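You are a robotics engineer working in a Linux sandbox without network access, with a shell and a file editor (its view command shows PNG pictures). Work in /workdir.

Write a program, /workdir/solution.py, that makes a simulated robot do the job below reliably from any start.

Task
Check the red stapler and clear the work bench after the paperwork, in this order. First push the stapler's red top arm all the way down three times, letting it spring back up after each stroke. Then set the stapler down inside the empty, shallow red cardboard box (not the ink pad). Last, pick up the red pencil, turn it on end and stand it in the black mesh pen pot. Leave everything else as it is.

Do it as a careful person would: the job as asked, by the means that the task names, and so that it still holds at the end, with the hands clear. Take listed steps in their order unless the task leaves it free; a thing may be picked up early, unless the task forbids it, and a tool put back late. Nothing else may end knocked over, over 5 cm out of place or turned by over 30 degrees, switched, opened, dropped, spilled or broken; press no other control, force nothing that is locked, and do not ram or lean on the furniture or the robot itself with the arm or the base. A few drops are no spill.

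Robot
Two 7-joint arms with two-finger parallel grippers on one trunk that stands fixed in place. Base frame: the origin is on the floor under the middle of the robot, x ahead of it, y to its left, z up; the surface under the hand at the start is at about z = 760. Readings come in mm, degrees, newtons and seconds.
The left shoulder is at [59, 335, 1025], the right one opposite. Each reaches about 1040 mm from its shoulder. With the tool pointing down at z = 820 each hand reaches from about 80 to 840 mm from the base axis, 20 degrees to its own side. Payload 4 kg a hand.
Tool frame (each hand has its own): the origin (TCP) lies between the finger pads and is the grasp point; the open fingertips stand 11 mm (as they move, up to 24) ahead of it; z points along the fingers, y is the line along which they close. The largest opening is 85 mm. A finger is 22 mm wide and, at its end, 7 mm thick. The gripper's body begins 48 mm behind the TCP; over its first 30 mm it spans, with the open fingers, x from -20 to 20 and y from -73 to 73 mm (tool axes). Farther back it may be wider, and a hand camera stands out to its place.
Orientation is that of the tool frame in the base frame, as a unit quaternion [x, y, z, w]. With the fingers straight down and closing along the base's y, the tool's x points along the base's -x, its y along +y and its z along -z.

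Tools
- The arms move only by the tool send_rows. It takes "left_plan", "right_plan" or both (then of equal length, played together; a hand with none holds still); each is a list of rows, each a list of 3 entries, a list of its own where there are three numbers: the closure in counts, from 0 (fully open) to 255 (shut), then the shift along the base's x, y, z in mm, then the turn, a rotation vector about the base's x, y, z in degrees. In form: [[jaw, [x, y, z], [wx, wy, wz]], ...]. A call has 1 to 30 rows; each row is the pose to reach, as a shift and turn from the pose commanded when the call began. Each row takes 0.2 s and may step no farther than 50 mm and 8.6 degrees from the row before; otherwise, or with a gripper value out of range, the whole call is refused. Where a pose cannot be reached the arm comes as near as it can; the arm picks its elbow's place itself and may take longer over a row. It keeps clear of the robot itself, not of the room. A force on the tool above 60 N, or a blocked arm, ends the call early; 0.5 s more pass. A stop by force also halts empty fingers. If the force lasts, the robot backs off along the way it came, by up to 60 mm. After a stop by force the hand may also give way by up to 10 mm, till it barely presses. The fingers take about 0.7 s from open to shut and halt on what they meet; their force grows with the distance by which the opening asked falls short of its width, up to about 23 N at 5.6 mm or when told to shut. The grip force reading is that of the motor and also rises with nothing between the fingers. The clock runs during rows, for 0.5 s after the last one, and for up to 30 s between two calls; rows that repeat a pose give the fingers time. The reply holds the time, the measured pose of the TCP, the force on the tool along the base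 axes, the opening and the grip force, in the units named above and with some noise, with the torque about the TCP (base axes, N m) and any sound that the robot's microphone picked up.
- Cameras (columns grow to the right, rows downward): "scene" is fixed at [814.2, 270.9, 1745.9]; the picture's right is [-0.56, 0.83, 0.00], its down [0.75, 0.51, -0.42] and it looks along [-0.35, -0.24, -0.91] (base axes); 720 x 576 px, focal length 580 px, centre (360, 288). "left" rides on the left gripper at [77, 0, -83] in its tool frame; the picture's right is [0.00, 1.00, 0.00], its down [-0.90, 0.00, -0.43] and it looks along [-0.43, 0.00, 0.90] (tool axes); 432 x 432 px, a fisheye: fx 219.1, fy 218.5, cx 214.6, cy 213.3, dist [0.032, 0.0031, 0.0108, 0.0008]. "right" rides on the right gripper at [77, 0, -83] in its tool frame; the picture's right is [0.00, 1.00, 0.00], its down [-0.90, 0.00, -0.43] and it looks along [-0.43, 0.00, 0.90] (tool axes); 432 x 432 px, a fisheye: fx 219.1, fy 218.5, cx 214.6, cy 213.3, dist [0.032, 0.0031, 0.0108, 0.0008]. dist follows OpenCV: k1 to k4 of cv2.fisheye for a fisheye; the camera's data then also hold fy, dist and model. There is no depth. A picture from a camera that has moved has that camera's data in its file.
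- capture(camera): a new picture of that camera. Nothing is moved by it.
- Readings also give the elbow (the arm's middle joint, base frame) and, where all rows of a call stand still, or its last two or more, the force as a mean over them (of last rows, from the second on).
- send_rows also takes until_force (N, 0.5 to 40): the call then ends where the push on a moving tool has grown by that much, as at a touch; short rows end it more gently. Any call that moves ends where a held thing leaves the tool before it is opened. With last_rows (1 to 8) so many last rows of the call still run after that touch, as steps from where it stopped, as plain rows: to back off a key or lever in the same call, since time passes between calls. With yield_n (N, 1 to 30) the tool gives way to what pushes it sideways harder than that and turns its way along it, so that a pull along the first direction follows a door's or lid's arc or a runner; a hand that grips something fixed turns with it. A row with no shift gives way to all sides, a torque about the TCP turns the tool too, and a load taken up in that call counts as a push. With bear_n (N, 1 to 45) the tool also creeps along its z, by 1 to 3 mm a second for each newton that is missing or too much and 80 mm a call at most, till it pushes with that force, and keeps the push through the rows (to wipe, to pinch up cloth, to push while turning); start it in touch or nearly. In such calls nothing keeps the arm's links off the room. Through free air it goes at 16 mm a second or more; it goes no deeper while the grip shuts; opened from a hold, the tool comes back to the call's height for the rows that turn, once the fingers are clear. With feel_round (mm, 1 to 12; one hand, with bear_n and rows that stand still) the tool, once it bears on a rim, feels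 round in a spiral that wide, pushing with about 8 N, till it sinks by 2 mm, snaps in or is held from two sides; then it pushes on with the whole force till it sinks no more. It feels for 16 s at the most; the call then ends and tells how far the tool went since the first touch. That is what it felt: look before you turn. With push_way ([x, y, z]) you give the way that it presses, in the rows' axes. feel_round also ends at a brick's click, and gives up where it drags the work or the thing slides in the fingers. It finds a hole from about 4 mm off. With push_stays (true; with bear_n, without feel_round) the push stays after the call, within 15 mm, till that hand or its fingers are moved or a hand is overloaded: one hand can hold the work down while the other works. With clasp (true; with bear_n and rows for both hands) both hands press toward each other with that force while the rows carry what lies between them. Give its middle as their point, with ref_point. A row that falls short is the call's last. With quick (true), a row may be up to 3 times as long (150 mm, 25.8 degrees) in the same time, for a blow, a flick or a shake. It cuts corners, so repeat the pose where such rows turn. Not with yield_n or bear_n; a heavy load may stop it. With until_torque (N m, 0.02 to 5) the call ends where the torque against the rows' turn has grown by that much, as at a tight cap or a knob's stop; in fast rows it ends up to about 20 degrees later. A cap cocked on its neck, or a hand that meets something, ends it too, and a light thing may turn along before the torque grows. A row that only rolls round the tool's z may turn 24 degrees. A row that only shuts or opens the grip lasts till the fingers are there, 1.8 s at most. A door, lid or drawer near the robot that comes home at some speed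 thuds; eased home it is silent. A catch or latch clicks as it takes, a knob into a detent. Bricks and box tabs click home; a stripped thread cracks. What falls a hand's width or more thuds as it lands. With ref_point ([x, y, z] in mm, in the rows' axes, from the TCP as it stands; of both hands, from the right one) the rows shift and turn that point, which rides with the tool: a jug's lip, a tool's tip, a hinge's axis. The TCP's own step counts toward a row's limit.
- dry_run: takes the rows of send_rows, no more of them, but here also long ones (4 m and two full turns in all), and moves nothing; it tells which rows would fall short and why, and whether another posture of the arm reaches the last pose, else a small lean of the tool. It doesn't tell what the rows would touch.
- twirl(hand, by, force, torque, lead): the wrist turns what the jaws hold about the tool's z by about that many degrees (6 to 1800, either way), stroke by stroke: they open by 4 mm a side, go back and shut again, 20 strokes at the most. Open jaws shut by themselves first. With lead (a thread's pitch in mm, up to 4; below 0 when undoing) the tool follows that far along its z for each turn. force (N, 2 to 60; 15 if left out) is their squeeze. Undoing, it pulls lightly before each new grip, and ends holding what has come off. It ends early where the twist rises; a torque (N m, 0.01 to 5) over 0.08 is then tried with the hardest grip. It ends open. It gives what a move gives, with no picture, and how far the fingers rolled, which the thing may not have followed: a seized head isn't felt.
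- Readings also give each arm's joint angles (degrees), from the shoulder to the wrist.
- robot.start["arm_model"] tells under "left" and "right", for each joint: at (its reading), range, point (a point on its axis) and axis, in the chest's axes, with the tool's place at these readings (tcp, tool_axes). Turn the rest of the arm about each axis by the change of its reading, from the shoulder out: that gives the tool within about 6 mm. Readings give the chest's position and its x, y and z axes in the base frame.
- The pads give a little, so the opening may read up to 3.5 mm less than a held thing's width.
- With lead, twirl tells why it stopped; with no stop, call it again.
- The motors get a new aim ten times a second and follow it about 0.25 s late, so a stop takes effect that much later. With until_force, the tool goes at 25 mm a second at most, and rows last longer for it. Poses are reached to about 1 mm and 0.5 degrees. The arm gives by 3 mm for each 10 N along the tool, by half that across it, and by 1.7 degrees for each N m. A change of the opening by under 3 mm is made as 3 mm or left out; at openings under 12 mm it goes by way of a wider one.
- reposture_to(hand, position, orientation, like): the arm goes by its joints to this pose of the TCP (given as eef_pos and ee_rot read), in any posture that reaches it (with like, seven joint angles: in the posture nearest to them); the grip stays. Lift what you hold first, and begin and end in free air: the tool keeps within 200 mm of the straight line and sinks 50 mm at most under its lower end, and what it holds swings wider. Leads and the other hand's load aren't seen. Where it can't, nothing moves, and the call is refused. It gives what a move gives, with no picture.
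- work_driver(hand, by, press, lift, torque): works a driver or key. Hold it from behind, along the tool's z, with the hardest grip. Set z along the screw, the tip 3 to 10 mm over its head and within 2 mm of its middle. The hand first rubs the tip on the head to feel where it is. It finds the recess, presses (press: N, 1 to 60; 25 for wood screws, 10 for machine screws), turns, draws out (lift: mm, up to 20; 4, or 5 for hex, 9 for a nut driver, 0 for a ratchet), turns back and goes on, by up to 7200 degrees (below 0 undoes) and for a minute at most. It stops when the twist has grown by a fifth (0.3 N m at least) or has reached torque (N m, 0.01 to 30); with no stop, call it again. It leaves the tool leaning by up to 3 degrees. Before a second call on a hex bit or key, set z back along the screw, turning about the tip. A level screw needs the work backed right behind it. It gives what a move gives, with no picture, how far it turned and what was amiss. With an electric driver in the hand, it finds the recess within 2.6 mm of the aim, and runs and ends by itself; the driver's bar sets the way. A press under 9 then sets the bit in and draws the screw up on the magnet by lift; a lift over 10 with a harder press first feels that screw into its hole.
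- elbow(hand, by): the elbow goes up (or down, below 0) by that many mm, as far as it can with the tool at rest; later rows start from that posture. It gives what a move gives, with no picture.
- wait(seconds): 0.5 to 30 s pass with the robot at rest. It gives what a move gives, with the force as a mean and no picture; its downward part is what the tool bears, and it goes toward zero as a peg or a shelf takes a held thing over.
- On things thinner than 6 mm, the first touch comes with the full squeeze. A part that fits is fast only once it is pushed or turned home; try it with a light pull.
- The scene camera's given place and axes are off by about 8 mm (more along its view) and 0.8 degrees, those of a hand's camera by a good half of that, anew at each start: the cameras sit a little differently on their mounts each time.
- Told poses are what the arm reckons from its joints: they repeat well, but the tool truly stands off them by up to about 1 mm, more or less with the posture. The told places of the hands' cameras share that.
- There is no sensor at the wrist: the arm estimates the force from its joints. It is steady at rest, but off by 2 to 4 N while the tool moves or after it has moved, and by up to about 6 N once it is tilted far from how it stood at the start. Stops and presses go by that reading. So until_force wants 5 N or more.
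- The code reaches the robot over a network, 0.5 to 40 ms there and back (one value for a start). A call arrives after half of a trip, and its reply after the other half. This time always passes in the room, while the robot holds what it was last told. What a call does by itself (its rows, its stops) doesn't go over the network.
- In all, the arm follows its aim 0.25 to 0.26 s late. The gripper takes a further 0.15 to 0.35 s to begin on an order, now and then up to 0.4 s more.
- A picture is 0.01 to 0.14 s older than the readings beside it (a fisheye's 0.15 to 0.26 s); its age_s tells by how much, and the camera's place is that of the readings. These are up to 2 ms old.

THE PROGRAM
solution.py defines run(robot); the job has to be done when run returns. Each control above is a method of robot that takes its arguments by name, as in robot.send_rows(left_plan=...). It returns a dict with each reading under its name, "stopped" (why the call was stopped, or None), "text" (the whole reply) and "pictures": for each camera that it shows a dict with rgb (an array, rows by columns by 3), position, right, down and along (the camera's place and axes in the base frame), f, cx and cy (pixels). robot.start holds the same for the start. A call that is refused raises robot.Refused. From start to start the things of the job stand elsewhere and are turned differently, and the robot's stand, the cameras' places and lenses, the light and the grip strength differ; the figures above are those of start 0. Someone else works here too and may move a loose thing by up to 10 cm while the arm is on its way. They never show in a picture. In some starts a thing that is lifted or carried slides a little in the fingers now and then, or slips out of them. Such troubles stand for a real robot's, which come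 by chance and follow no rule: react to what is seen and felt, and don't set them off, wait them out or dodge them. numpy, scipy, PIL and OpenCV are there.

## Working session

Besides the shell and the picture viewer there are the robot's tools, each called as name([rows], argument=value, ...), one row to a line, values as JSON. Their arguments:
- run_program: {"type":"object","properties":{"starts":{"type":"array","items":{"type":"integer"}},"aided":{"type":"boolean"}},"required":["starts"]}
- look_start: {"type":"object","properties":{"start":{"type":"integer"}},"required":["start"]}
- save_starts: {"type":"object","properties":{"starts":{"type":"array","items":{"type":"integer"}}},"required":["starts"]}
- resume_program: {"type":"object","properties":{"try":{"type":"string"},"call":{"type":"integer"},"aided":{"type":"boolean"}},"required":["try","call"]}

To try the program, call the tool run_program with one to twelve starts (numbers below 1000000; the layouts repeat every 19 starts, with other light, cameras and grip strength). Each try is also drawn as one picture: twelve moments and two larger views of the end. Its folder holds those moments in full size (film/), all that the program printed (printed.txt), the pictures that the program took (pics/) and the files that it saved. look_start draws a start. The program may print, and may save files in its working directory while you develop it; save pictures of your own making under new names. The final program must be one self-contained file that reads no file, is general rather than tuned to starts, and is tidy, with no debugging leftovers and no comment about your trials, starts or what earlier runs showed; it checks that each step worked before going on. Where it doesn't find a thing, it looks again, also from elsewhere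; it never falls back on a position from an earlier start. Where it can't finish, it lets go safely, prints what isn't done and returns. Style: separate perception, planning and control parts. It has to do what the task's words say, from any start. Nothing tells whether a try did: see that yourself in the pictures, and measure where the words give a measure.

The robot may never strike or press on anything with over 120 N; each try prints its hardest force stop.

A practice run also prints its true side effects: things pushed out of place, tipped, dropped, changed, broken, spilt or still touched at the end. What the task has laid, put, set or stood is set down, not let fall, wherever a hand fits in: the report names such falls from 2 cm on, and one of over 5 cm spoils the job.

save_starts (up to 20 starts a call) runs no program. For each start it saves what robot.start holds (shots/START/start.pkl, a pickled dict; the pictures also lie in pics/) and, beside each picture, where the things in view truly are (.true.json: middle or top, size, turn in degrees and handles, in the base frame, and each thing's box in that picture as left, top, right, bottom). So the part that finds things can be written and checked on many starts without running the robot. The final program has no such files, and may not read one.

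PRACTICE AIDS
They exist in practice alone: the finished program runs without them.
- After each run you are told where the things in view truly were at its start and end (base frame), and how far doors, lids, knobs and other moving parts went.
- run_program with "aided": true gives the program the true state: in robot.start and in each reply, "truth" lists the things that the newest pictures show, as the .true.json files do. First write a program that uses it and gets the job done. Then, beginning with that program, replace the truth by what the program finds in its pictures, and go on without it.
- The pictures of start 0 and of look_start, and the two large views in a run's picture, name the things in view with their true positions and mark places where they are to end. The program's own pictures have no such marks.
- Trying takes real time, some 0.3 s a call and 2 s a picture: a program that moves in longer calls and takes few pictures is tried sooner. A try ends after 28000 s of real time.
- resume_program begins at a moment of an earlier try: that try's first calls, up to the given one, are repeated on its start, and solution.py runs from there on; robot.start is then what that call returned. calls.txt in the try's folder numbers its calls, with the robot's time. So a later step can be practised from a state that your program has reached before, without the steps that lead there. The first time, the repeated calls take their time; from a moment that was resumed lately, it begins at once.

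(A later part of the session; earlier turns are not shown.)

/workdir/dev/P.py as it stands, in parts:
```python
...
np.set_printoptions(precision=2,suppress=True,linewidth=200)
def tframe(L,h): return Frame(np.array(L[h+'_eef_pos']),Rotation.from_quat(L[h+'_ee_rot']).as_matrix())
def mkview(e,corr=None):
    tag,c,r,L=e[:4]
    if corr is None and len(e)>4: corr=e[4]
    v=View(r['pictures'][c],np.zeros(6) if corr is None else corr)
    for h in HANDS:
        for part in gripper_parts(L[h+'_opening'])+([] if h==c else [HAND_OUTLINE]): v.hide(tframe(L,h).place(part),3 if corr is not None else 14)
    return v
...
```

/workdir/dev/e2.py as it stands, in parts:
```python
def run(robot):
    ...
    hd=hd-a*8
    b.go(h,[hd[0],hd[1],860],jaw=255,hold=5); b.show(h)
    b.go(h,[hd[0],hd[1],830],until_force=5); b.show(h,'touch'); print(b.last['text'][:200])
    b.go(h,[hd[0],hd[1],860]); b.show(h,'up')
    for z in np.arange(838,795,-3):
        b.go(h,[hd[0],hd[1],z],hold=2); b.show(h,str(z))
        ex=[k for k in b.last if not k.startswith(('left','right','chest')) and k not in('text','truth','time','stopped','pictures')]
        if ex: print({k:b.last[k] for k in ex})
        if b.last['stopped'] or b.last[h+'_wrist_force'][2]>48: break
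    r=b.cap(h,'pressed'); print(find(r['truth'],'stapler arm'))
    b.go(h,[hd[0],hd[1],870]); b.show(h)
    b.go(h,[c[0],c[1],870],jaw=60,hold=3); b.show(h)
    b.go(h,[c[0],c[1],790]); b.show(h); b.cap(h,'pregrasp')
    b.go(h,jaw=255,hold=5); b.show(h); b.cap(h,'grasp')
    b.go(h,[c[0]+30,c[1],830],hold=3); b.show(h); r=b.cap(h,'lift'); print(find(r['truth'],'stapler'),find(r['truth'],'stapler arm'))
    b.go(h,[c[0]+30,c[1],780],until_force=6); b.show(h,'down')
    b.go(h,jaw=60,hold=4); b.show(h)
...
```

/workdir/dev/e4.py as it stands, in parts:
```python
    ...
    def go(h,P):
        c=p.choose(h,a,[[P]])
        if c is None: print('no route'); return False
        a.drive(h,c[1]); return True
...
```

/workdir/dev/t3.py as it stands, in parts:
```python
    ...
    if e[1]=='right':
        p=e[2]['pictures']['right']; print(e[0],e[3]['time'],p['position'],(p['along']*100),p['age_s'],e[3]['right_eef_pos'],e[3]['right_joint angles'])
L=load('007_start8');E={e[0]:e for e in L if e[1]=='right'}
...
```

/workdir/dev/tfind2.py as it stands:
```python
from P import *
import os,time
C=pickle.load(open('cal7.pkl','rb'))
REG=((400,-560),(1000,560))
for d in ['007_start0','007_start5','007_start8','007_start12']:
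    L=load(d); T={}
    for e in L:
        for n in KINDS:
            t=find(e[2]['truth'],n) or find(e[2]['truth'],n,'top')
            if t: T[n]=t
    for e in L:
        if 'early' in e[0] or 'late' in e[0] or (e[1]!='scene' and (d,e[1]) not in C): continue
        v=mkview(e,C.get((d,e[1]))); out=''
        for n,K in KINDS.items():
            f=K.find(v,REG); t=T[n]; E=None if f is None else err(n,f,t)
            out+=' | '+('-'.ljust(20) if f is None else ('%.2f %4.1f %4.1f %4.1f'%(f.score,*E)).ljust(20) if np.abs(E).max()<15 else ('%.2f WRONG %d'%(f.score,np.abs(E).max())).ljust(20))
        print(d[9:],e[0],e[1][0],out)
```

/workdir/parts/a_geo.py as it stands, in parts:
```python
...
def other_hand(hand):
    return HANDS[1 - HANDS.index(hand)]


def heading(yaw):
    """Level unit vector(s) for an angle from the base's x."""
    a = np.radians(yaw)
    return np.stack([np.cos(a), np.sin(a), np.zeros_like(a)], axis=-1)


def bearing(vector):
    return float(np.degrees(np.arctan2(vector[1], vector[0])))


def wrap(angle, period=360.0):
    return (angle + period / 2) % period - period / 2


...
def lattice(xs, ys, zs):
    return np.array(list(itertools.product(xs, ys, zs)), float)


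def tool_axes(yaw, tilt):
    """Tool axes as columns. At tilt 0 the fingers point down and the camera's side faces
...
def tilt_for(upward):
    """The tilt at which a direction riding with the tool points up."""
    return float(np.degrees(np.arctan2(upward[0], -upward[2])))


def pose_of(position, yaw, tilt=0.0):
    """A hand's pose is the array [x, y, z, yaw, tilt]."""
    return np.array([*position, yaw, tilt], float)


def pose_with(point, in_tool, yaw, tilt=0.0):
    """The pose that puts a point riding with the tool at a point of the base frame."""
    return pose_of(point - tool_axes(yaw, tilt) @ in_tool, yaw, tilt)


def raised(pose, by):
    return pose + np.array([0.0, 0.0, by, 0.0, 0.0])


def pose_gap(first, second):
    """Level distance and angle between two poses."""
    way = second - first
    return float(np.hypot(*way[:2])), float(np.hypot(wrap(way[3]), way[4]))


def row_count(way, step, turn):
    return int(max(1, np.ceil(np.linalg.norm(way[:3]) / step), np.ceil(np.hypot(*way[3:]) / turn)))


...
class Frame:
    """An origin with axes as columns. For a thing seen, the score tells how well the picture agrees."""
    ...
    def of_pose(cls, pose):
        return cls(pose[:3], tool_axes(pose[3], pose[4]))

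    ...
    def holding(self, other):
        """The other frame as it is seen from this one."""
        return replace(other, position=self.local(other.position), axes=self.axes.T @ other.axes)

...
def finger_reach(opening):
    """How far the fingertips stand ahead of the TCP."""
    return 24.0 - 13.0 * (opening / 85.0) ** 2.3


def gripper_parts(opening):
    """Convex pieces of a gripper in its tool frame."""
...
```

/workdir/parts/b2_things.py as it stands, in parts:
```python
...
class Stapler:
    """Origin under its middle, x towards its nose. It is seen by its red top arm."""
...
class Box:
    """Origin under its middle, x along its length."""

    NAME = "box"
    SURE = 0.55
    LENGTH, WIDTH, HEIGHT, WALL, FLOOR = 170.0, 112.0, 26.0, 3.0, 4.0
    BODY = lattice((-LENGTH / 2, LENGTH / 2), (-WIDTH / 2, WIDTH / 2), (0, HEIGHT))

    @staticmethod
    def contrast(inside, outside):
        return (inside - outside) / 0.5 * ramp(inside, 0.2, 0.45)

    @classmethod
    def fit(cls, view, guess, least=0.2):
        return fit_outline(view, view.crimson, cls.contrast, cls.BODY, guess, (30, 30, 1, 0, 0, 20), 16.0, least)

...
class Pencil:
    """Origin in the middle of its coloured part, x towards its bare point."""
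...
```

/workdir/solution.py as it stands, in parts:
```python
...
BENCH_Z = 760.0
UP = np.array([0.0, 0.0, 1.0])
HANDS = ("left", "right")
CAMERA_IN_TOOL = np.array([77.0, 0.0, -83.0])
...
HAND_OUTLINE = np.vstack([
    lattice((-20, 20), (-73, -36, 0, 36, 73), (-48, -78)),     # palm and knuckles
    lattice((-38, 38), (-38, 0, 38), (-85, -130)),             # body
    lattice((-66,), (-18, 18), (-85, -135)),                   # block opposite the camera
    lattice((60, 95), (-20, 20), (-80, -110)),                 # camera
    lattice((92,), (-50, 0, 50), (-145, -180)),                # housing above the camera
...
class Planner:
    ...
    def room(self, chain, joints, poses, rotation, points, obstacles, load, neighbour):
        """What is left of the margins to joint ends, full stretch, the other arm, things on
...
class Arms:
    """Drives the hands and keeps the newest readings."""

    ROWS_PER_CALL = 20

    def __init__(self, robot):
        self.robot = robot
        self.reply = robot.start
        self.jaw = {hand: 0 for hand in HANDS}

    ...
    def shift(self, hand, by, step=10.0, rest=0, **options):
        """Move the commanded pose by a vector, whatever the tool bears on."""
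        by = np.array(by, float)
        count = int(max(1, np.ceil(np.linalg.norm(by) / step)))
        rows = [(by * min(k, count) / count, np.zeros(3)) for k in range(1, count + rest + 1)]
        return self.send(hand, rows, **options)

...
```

```bash
cd /workdir/dev && python tfind2.py | cut -d'|' -f1,3 > /tmp/a.txt; cd .. && python - <<'E'
p='parts/b2_things.py'; s=open(p).read()
s=s.replace('''    BODY = lattice((-LENGTH / 2, LENGTH / 2), (-WIDTH / 2, WIDTH / 2), (0, HEIGHT))
''','''    BODY = np.vstack([lattice((-84, 84), (-53.5, 53.5), (0,)), lattice((-85, 85), (-56.5, 56.5), (24.5,))])
''')
open(p,'w').write(s)
E
cd dev; python tfind2.py | cut -d'|' -f3 > /tmp/b.txt; paste /tmp/a.txt /tmp/b.txt
```

```text
0 c0 r  | 0.14 WRONG 436       	 0.14 WRONG 436       
0 c1 r  | 0.08 WRONG 474       	 0.08 WRONG 474       
0 c2 r  | 0.00 WRONG 794       	 0.00 WRONG 794       
0 c3 r  | 0.13 WRONG 290       	 0.13 WRONG 288       
0 c4 r  | 0.40  1.0  0.5 -1.3  	 0.45 -0.3 -1.7 -1.0  
0 c0 l  | 0.86  2.0 -0.1 -0.8  	 0.88  1.1  0.0 -0.7  
0 c1 l  | 0.50 -0.0  3.6 -0.6  	 0.54 -0.7  0.5 -0.1  
0 c2 l  | 0.33 -1.2  3.2 -0.1  	 0.37 -0.3  0.9  0.1  
0 c3 l  | 0.72  0.0  3.2 -0.1  	 0.72  0.0 -0.1 -0.5  
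0 c4 l  | 0.57  2.3  2.4 -0.7  	 0.56  1.0 -0.5 -0.6  
0 parked s  | 0.83  7.2 11.2 -0.6  	 0.96  7.6  9.7 -0.5  
5 c0 r  | 0.00 WRONG 794       	 0.00 WRONG 794       
5 c1 r  | 0.00 WRONG 455       	 0.00 WRONG 455       
5 c2 r  | 0.15 WRONG 149       	 0.15 WRONG 150       
5 c3 r  | 0.40 WRONG 88        	 0.38 WRONG 88        
5 c4 r  | 0.48 -2.6  1.7 -0.7  	 0.48 -0.6  2.2 -0.5  
5 parked s  | 0.53 WRONG 15        	 0.86 WRONG 15        
8 c0 r  | 0.13 WRONG 387       	 0.13 WRONG 386       
8 c1 r  | 0.10 WRONG 319       	 0.10 WRONG 320       
8 c2 r  | 0.44 WRONG 89        	 0.43 WRONG 89        
8 c3 r  | 0.60  3.3  3.8  0.3  	 0.67  2.2  1.3  0.4  
8 c4 r  | 0.46 WRONG 89        	 0.52  1.4 -0.7  0.0  
8 c0 l  | 0.97 -0.0 -1.2 -0.5  	 0.98 -1.7  1.4 -0.5  
8 c1 l  | 0.86  1.4  2.5  0.1  	 0.96  0.1 -0.1  0.1  
8 c2 l  | 0.52  0.0  1.4 -0.3  	 0.52 -0.9 -0.7 -0.2  
8 c3 l  | 0.88  0.7  1.7 -0.4  	 0.97  0.4 -0.6 -0.3  
8 c4 l  | 0.84  1.9  0.7 -0.3  	 0.83 -0.2 -1.3 -0.3  
8 parked s  | 0.83 -3.9 -4.3  0.2  	 0.99 -4.8 -6.2 -0.1  
12 c0 r  | 0.80  2.0  2.9  0.5  	 0.82  1.0  2.7  0.5  
12 c1 r  | 0.71  0.1  5.2  0.8  	 0.74 -1.0  2.5  0.5  
12 c2 r  | 0.24 -6.3  5.7 -0.4  	 0.26 -5.2  2.5  0.6  
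12 c3 r  | 0.59  0.4  6.0  0.7  	 0.71 -0.5  3.5  0.7  
12 c4 r  | 0.79  0.7  6.2  0.6  	 0.86 -0.7  3.3  0.6  
12 c0 l  | 0.98 -0.4  0.3 -0.3  	 0.97 -0.4  0.7 -0.3  
12 c1 l  | 0.90  0.3  2.8 -0.3  	 0.91  0.3  0.3 -0.4  
12 c2 l  | 0.00 WRONG 25        	 0.00 WRONG 25        
12 c3 l  | 0.92  0.6  3.1 -0.4  	 0.88  0.6  0.4 -0.1  
12 c4 l  | 0.84  0.1  1.8 -0.1  	 0.82  0.1 -0.6 -0.0  
12 parked s  | 0.94 WRONG 17        	 0.96 WRONG 17        
```

```bash
cd /workdir && cat > parts/c_plan.py <<'E'


# ======================================================================================
# Planning
# ======================================================================================

TRAVEL_Z = 950.0
STAPLER_LIFT = 38.0
PENCIL_LIFT = 45.0
# Things as blocks: half length, half width, rounding of the corners, height.
BULK = {Stapler: (75, 19, 0, 62), Box: (85, 56, 0, Box.HEIGHT), Pot: (0, 0, 52, Pot.PENS_HEIGHT)}


def clearance(kind, frame, points):
    half_length, half_width, rounding, height = BULK[kind]
    local = frame.local(points)
    beside = np.linalg.norm(np.maximum(np.abs(local[..., :2]) - (half_length, half_width), 0), axis=-1)
    return np.maximum(beside - rounding, local[..., 2] - height)


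class Kinematics:
    """One arm's chain, worked out for many postures at once."""

    def __init__(self, start, hand):
        model = start["arm_model"][hand]
        chest, origin = np.array(start["chest axes"]), np.array(start["chest position"])
        self.zero = np.radians(model["at"])
        self.limits = np.radians(model["range"])
        self.points = np.array(model["point"]) @ chest + origin
        self.axes = np.array(model["axis"]) @ chest
        self.axes /= np.linalg.norm(self.axes, axis=1, keepdims=True)
        self.tcp = np.array(model["tcp"]) @ chest + origin
        self.tool = (np.array(model["tool_axes"]) @ chest).T
        self.shoulder = self.points[1]

    def forward(self, joints):
        """TCP, tool axes, and each joint's point and axis."""
        turn = np.tile(np.eye(3), (len(joints), 1, 1))
        shift = np.zeros((len(joints), 3))
        points, axes = [], []
        for i, (point, axis) in enumerate(zip(self.points, self.axes)):
            points.append(turn @ point + shift)
            axes.append(turn @ axis)
            angle = (joints[:, i] - self.zero[i])[:, None, None]
            cross = np.cross(np.eye(3), axis)
            turn = turn @ (np.eye(3) + np.sin(angle) * cross + (1 - np.cos(angle)) * cross @ cross)
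            shift = points[-1] - turn @ point
        return turn @ self.tcp + shift, turn @ self.tool, np.stack(points, 1), np.stack(axes, 1)

    def follow(self, joints, position, rotation):
        """Least joint motion to a nearby pose, as the arm itself moves. Also gives what is
        left of the way and the joints' points."""
        for _ in range(3):
            tcp, tool, points, axes = self.forward(joints)
            swing = np.cross(tool, rotation, axis=1).sum(axis=2) / 2
            error = np.hstack([(position - tcp) / 300, swing])
            columns = np.concatenate([np.cross(axes, tcp[:, None] - points) / 300, axes], axis=2)
            normal = columns.transpose(0, 2, 1) @ columns + 1e-3 * np.eye(6)
            joints = joints + (columns @ np.linalg.solve(normal, error[..., None]))[..., 0]
        return joints, 300 * np.linalg.norm(error, axis=1), points

    def skeleton(self, joints):
        """Points along the arm from the elbow to the TCP."""
        tcp, _, points, _ = self.forward(joints)
        elbow, wrist = points[:, 3], points[:, 5]
        return np.stack([a + (b - a) * t for a, b in ((elbow, wrist), (wrist, tcp))
                         for t in (0.0, 0.25, 0.5, 0.75, 1.0)], axis=1)


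class Rehearsal:
    """Plays routes on an arm's model. The riders are points that go with the tool."""

    # Least and comfortable distance to: joint ends, full stretch, the other arm, things, the room.
    LEAST = np.array([6.0, 15.0, 165.0, 8.0, 0.0])
    COMFORT = np.array([25.0, 30.0, 60.0, 15.0, 40.0])
    CLUTTER_HEIGHT, ELBOW_HEIGHT, SIDE_LIMIT = 30.0, 250.0, 580.0

    def __init__(self, chain, neighbour, obstacles, riders):
        self.chain, self.neighbour, self.obstacles = chain, neighbour, obstacles
        self.outline = np.vstack([HAND_OUTLINE, riders])

    def best(self, joints, routes, costs):
        """The index, poses and cost of the cheapest route, tried with the wrist going either way round."""
        origins = np.arange(len(routes))
        for leg in range(1, routes.shape[1]):
            turn = wrap(routes[:, leg, 3] - routes[:, leg - 1, 3])
            routes[:, leg, 3] = routes[:, leg - 1, 3] + turn
            other_way = routes.copy()
            other_way[:, leg, 3] -= 360 * np.sign(turn)
            worth = (np.abs(turn) > 15) & (np.abs(other_way[:, leg, 3] - routes[:, 0, 3]) < 350)
            routes, origins = np.concatenate([routes, other_way[worth]]), np.concatenate([origins, origins[worth]])
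        totals = costs[origins] + self.play(joints, routes)
        best = totals.argmin()
        return origins[best], routes[best], totals[best]

    def play(self, joints, routes):
        """Cost of each route: infinite where it cannot be driven, low where it is easy."""
        joints = np.tile(joints, (len(routes), 1))
        alive = np.arange(len(routes))
        effort, strain = np.zeros(len(routes)), np.zeros(len(routes))
        totals = np.full(len(routes), np.inf)
        allowed = None
        for leg in range(1, routes.shape[1]):
            ways = routes[:, leg] - routes[:, leg - 1]
            for share in np.linspace(0, 1, 1 + max(row_count(way, 40.0, 8.0) for way in ways[alive])):
                poses = routes[alive, leg - 1] + share * ways[alive]
                rotation = tool_axes(poses[:, 3], poses[:, 4])
                moved, error, points = self.chain.follow(joints[alive], poses[:, :3], rotation)
                travel = np.degrees(np.abs(moved - joints[alive])).max(axis=1)
                joints[alive] = moved
                outline = self.outline @ rotation.transpose(0, 2, 1) + poses[:, None, :3]
                spare = self.distances(moved, points, outline) - self.LEAST
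                if allowed is None:
                    allowed = np.minimum(spare[0] - 1.0, 0.0)    # a tight start may be left
                effort[alive] += travel / 200
                strain[alive] = np.maximum(strain[alive], (np.maximum(1 - spare / self.COMFORT, 0) ** 2).sum(axis=1))
                alive = alive[(spare >= allowed).all(axis=1) & (error < 3.0) & (travel < 30.0)]
                if not len(alive):
                    return totals
        totals[alive] = effort[alive] + 3 * strain[alive]
        return totals

    def distances(self, joints, points, outline):
        to_ends = np.minimum(joints - self.chain.limits[:, 0], self.chain.limits[:, 1] - joints)
        to_arm = np.linalg.norm(self.chain.skeleton(joints)[:, :, None] - self.neighbour, axis=3)
        to_things = outline[:, :len(HAND_OUTLINE), 2].min(axis=1) - BENCH_Z - self.CLUTTER_HEIGHT
        for kind, frame in self.obstacles.items():
            to_things = np.minimum(to_things, clearance(kind, frame, outline).min(axis=1))
        to_room = np.minimum(self.SIDE_LIMIT - np.abs(points[:, 3:, 1]).max(axis=1),
                             points[:, 3, 2] - BENCH_Z - self.ELBOW_HEIGHT)
        return np.stack([np.degrees(to_ends).min(axis=1), np.degrees(joints[:, 3]),
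                         to_arm.min(axis=(1, 2)), to_things, to_room], axis=1)


def way(here, goal):
    """Poses that lead an empty hand to a goal; a far one is reached by way of the travel height."""
    height = TRAVEL_Z if pose_gap(here, goal)[0] > 60 else 0.0
    return [raised(pose, max(0.0, height - pose[2])) for pose in (here, goal)] + [goal]


def park_pose(hand):
    return pose_of((400.0, 400.0 * SIDE[hand], 1060.0), -90.0 * SIDE[hand])


def lookouts(hand):
    """Poses from which a hand's camera sees the bench from different sides."""
    side = SIDE[hand]
    return [pose_with(np.array([x, side * y, z]), CAMERA_IN_TOOL, side * yaw, tilt)
            for x, y, z, yaw, tilt in ((750, 200, 1050, -100, 15), (590, -20, 1040, -10, 25), (720, 100, 1050, 60, 5))]


def setting_pose(held, goal):
    """The pose that sets a held thing level on a goal."""
    tilt = tilt_for(held.axes[:, 2])
    return pose_with(goal.position, held.position, goal.yaw - bearing(tool_axes(0.0, tilt) @ held.axes[:, 0]), tilt)


def pencil_foot(held):
    """The held pencil's free end and the direction from there to the grip, in the tool frame."""
    along = held.axes[:, 0]
    if along[0] < 0:
        return held.position + (Pencil.HALF + Pencil.POINT) * along, -along
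    return held.position - Pencil.HALF * along, along


class Planner:
    """Lays out the ways of doing a move and picks the best that an arm can drive. A way is a cost
    and named stages, each a list of poses. A plan has these stages, its hand and its cost."""

    def __init__(self, start, arms, things):
        self.chains = {hand: Kinematics(start, hand) for hand in HANDS}
        self.arms, self.things = arms, things

    def choose(self, hands, ways_of, avoid=(Pot,), riders=FINGER_OUTLINE):
        """The cheapest plan for one of the hands, or None."""
        obstacles = {kind: self.things[kind] for kind in avoid if kind in self.things}
        plans = []
        for hand in hands:
            here, other = self.arms.pose(hand), other_hand(hand)
            costs, ways = zip(*ways_of(hand, here))
            routes = np.array([np.vstack([here, *stages.values()]) for stages in ways])
            neighbour = self.chains[other].skeleton(self.arms.joints(other)[None])[0]
            rehearsal = Rehearsal(self.chains[hand], neighbour, obstacles, riders)
            index, route, cost = rehearsal.best(self.arms.joints(hand), routes, np.array(costs, float))
            if np.isfinite(cost):
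                parts = np.split(route[1:], np.cumsum([len(poses) for poses in ways[index].values()]))
                plans.append(SimpleNamespace(hand=hand, cost=cost, **dict(zip(ways[index], parts))))
        return min(plans, key=lambda plan: plan.cost, default=None)

    def reach(self, hand, goal):
        return self.choose([hand], lambda _, here: [(0, dict(move=way(here, goal)))], BULK)

    def outward(self, hand, frame):
        return bearing(frame.position - self.chains[hand].shoulder)

    def press(self, hands):
        """Shut fingers on the nose of the stapler's arm."""
        stapler = self.things[Stapler]

        def ways(_, here):
            for turn, tilt in itertools.product((0, 180, 90, -90), (0, 20)):
                fingertip = np.array([-tilt / 2, 0.0, finger_reach(0)])
                touch = pose_with(stapler.place(Stapler.PRESS_SPOT), fingertip, stapler.yaw + turn, tilt)
                look = pose_of(stapler.position + 140 * UP, *touch[3:])
                yield tilt / 20 + turn % 180 / 180, dict(
                    look=way(here, look), ready=[raised(touch, 20)], touch=[touch], push=[raised(touch, -35)])

        return self.choose(hands, ways)

    def move_stapler(self, hands, goal, stapler=None):
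        """Grip the stapler across its middle and set it on the goal, either way round."""
        stapler = stapler or self.things[Stapler]

        def ways(_, here):
            for turn, tilt, goal_turn in itertools.product((0, 180), (0, 15, 25), (0, 180)):
                grip = pose_of(stapler.place((25 + 0.1 * tilt) * UP), stapler.yaw + turn, tilt)
                place = setting_pose(Frame.of_pose(grip).holding(stapler), goal.turned(goal_turn))
                yield tilt / 25, dict(
                    look=way(here, raised(grip, 115)), ready=[raised(grip, 68)], grip=[grip],
                    lift=[raised(grip, STAPLER_LIFT)], carry=[raised(place, STAPLER_LIFT)], place=[place])

        return self.choose(hands, ways)

    def relay(self, spots, goal):
        """The hand and the spot by which the stapler gets within the other hand's reach."""
        relays = []
        for spot, hand in itertools.product(spots, HANDS):
            second = self.move_stapler([other_hand(hand)], goal, spot)
            first = second and self.move_stapler([hand], spot)
            if first:
                relays.append((first.cost + second.cost, hand, spot))
            if len(relays) == 5:
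                break
        return min(relays, key=lambda relay: relay[0])[1:] if relays else None

    def carry_stapler(self, hand, held, goal):
        """Low over the bench, or else over the pot."""
        def ways(_, here):
            for turn, climb in itertools.product((0, 180), (0, 115)):
                place = setting_pose(held, goal.turned(turn))
                over = raised(place, BENCH_Z + STAPLER_LIFT - goal.position[2])
                yield climb / 20, dict(carry=[raised(here, climb), raised(over, climb), over], place=[place])

        return self.choose([hand], ways, riders=held.place(Stapler.BODY))

    def view_pot(self):
        """A hand's camera straight over the pot."""
        pot = self.things[Pot]

        def ways(hand, here):
            for turn, tilt in itertools.product((0, -30, 30), (25, 40, 55)):
                look = pose_with(pot.position + 315 * UP, CAMERA_IN_TOOL, self.outward(hand, pot) + turn, tilt)
                yield abs(tilt - 35) / 40, dict(look=way(here, look))

        return self.choose(HANDS, ways)

    def watch_pot(self, hand):
        """A hand's camera beside the pot, square to the hand that holds the pencil."""
        pot, holder_yaw = self.things[Pot], self.arms.pose(other_hand(hand))[3]

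        def ways(_, here):
            for side, skew, (turn, tilt) in itertools.product((-90, 90), (0, -25, 25), ((0, -30), (180, 80))):
                away = holder_yaw + side + skew
                camera = pot.position + 260 * heading(away) + 280 * UP
                yield abs(skew) / 30, dict(look=way(here, pose_with(camera, CAMERA_IN_TOOL, away + turn, tilt)))

        return self.choose([hand], ways)

    def move_pencil(self, hands, gap):
        """Pinch the pencil near one end, leaning over its length, and stand it on the other."""
        pencil = self.things[Pencil]

        def ways(hand, here):
            for turn, liking in ((180, 0.0), (0, 0.7)):    # on its point it stays more upright
                end = pencil.turned(turn)
                grip = pose_with(end.place(Pencil.GRIP_SPOT), np.array([6.0, 0.0, 21.0]), end.yaw, -15.0)
                lift = raised(grip, PENCIL_LIFT)
                picking = dict(look=way(here, pose_of(pencil.position + 130 * UP, end.yaw)),
                               ready=[raised(grip, 70)], grip=[grip], lift=[lift])
                for cost, stages in self.pencil_ways(hand, lift, Frame.of_pose(grip).holding(pencil), gap):
                    yield liking + cost, {**picking, **stages}

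        return self.choose(hands, ways, (Pot, Stapler), np.vstack(gripper_parts(Pencil.JAWS)))

    def carry_pencil(self, hand, held, gap):
        riders = held.place(lattice(np.linspace(-94, 94, 12), (0,), (0,)))
        return self.choose([hand], lambda _, here: self.pencil_ways(hand, here, held, gap), BULK, riders,
                           unchecked="place")

    def pencil_ways(self, hand, lifted, held, gap):
        """Turn it on end with its foot low, raise it in front of the pot and bring it over."""
        pot, foot = self.things[Pot], pencil_foot(held)[0]
        for swing, height in itertools.product((0, -15, 15), (PENCIL_LIFT, 85.0, 165.0)):
            yaw = self.outward(hand, pot) + swing
            place = self.standing_pose(held, yaw, gap)
            level = raised(lifted, height - PENCIL_LIFT)
            swung = pose_of(level[:3], yaw, level[4])
            upright = pose_with(pot.position - 130 * heading(yaw) + height * UP, foot, yaw, place[4])
            halfway = (swung + upright) / 2
            halfway[2] = BENCH_Z + height - (tool_axes(*halfway[3:]) @ foot)[2]
            yield abs(swing) / 40 + height / 60, dict(
                carry=[level, swung, halfway, upright, raised(upright, 165 - height), raised(place, 161)],
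                place=[place])

    def standing_pose(self, held, yaw, gap):
        """The pencil's foot in the gap beside the pens, its top leaning a little towards the rim."""
        foot, upward = pencil_foot(held)
        spot = self.things[Pot].position + 23 * heading(gap + np.clip(wrap(yaw - gap), -20, 20)) + Pot.FLOOR * UP
        return pose_with(spot, foot, yaw, tilt_for(upward) - 4)

    def insert_pencil(self, hand, held, gap):
        def ways(_, here):
            for swing in (0, -12, 12):
                place = self.standing_pose(held, here[3] + swing, gap)
                over = raised(place, 161)
                yield abs(swing) / 8, dict(carry=[raised(here, max(0.0, over[2] - here[2])), over], place=[place])

        return self.choose([hand], ways, ())
E
cat > parts/d_ctrl.py <<'E'


# ======================================================================================
# Control
# ======================================================================================

class Setback(Exception):
    """Something did not go as meant."""


def require(result, trouble):
    if not result:
        raise Setback(trouble)
    return result


class Arms:
    """Drives the hands and keeps the newest readings."""

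    ROWS_PER_CALL = 20
    WIDEST = 85.0

    def __init__(self, robot):
        self.robot = robot
        self.reply = robot.start
        self.jaws = {hand: self.WIDEST for hand in HANDS}
        self.yaws = {hand: 180.0 * -SIDE[hand] for hand in HANDS}
        self.trails = {hand: [] for hand in HANDS}

    def frame(self, hand):
        return Frame(np.array(self.reply[hand + "_eef_pos"], float),
                     Rotation.from_quat(self.reply[hand + "_ee_rot"]).as_matrix())

    def pose(self, hand):
        """The yaw counts on through whole turns."""
        frame = self.frame(hand)
        self.yaws[hand] += wrap(bearing(frame.axes[:, 1]) + 90 - self.yaws[hand])
        return pose_of(frame.position, self.yaws[hand], tilt_for(frame.axes[2]))

    def height(self, hand):
        return self.reply[hand + "_eef_pos"][2]

    def joints(self, hand):
        return np.radians(self.reply[hand + "_joint angles"])

    def opening(self, hand):
        return self.reply[hand + "_opening"]

    def upward_force(self, hand):
        return self.reply[hand + "_wrist_force"][2]

    def holds(self, hand):
        return self.jaws[hand] == 0 and self.opening(hand) > 3

    def send(self, hand, shifts, turns, **options):
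        """Gives whether the move ended at a touch that was asked for."""
        closure = round(255 * (1 - self.jaws[hand] / self.WIDEST))
        rows = [[closure, shift.tolist(), turn.tolist()] for shift, turn in zip(shifts, turns)]
        try:
            self.reply = self.robot.send_rows(**{hand + "_plan": rows}, **options)
        except self.robot.Refused as refusal:
            raise Setback(f"a move was refused: {refusal}") from refusal
        stopped = self.reply["stopped"]
        require(not stopped or "as was asked" in stopped, stopped)
        return bool(stopped)

    def drive(self, hand, route, step=40.0, turn=8.0):
        """Go through the poses of a route and come to rest."""
        poses = [self.pose(hand)]
        for goal in route:
            if np.abs(goal - poses[-1]).max() > 0.1:
                poses += list(np.linspace(poses[-1], goal, 1 + row_count(goal - poses[-1], step, turn))[1:])
        poses = np.array(poses[1:] + 2 * poses[-1:])
        for part in np.array_split(poses, np.ceil(len(poses) / self.ROWS_PER_CALL)):
            frame = self.frame(hand)
            turns = Rotation.from_matrix(tool_axes(part[:, 3], part[:, 4]) @ frame.axes.T)
            self.send(hand, part[:, :3] - frame.position, turns.as_rotvec(degrees=True))
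            self.trails[hand] += list(part)
            require(np.abs(self.pose(hand) - part[-1]).max() < 10, f"the {hand} arm fell short")

    def shift(self, hand, by, rest=0, **options):
        """Move the commanded pose by a vector, whatever the tool bears on."""
        count = int(max(1, np.ceil(np.linalg.norm(by) / 15)))
        shifts = np.outer(np.minimum(np.arange(1, count + rest + 1) / count, 1), by)
        return self.send(hand, shifts, np.zeros_like(shifts), **options)

    def feel_down(self, hand, lowest, force=6.0):
        """Sink slowly to a height. Gives whether the tool touched something on the way."""
        return self.shift(hand, (lowest - self.height(hand)) * UP, until_force=force)

    def set_jaws(self, hand, opening):
        self.jaws[hand] = min(opening, self.WIDEST)
        self.trails[hand] = []
        self.shift(hand, np.zeros(3), rest=1)

    def push_home(self, hand, least_travel, most_force=50.0):
        """Push down step by step till the tool sinks no more, then let go. Gives the travel."""
        top, asked, step = self.height(hand), 0.0, 14.0
        while asked < 60 and self.upward_force(hand) < most_force:
            before = self.height(hand)
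            self.shift(hand, -step * UP, rest=2)
            asked, step = asked + step, 4.0
            if before - self.height(hand) < 0.6 and top - self.height(hand) > least_travel:
                break
        travel = top - self.height(hand)
        self.shift(hand, (asked + 10) * UP)
        return travel

    def retrace(self, hand):
        """Go back along the poses driven since the jaws were set last."""
        trail = self.trails[hand]
        if trail:
            self.drive(hand, trail[::-1])

    def swing(self, hand, pose, joints):
        """Go to a pose by the joints, ending in the posture nearest to those given."""
        orientation = Rotation.from_matrix(tool_axes(pose[3], pose[4])).as_quat()
        try:
            self.reply = self.robot.reposture_to(hand=hand, position=pose[:3].tolist(),
                                                 orientation=orientation.tolist(), like=np.degrees(joints).tolist())
        except self.robot.Refused as refusal:
            raise Setback(f"a change of posture was refused: {refusal}") from refusal
        require(not self.reply["stopped"], self.reply["stopped"])
E
```

```text
(no output)
```

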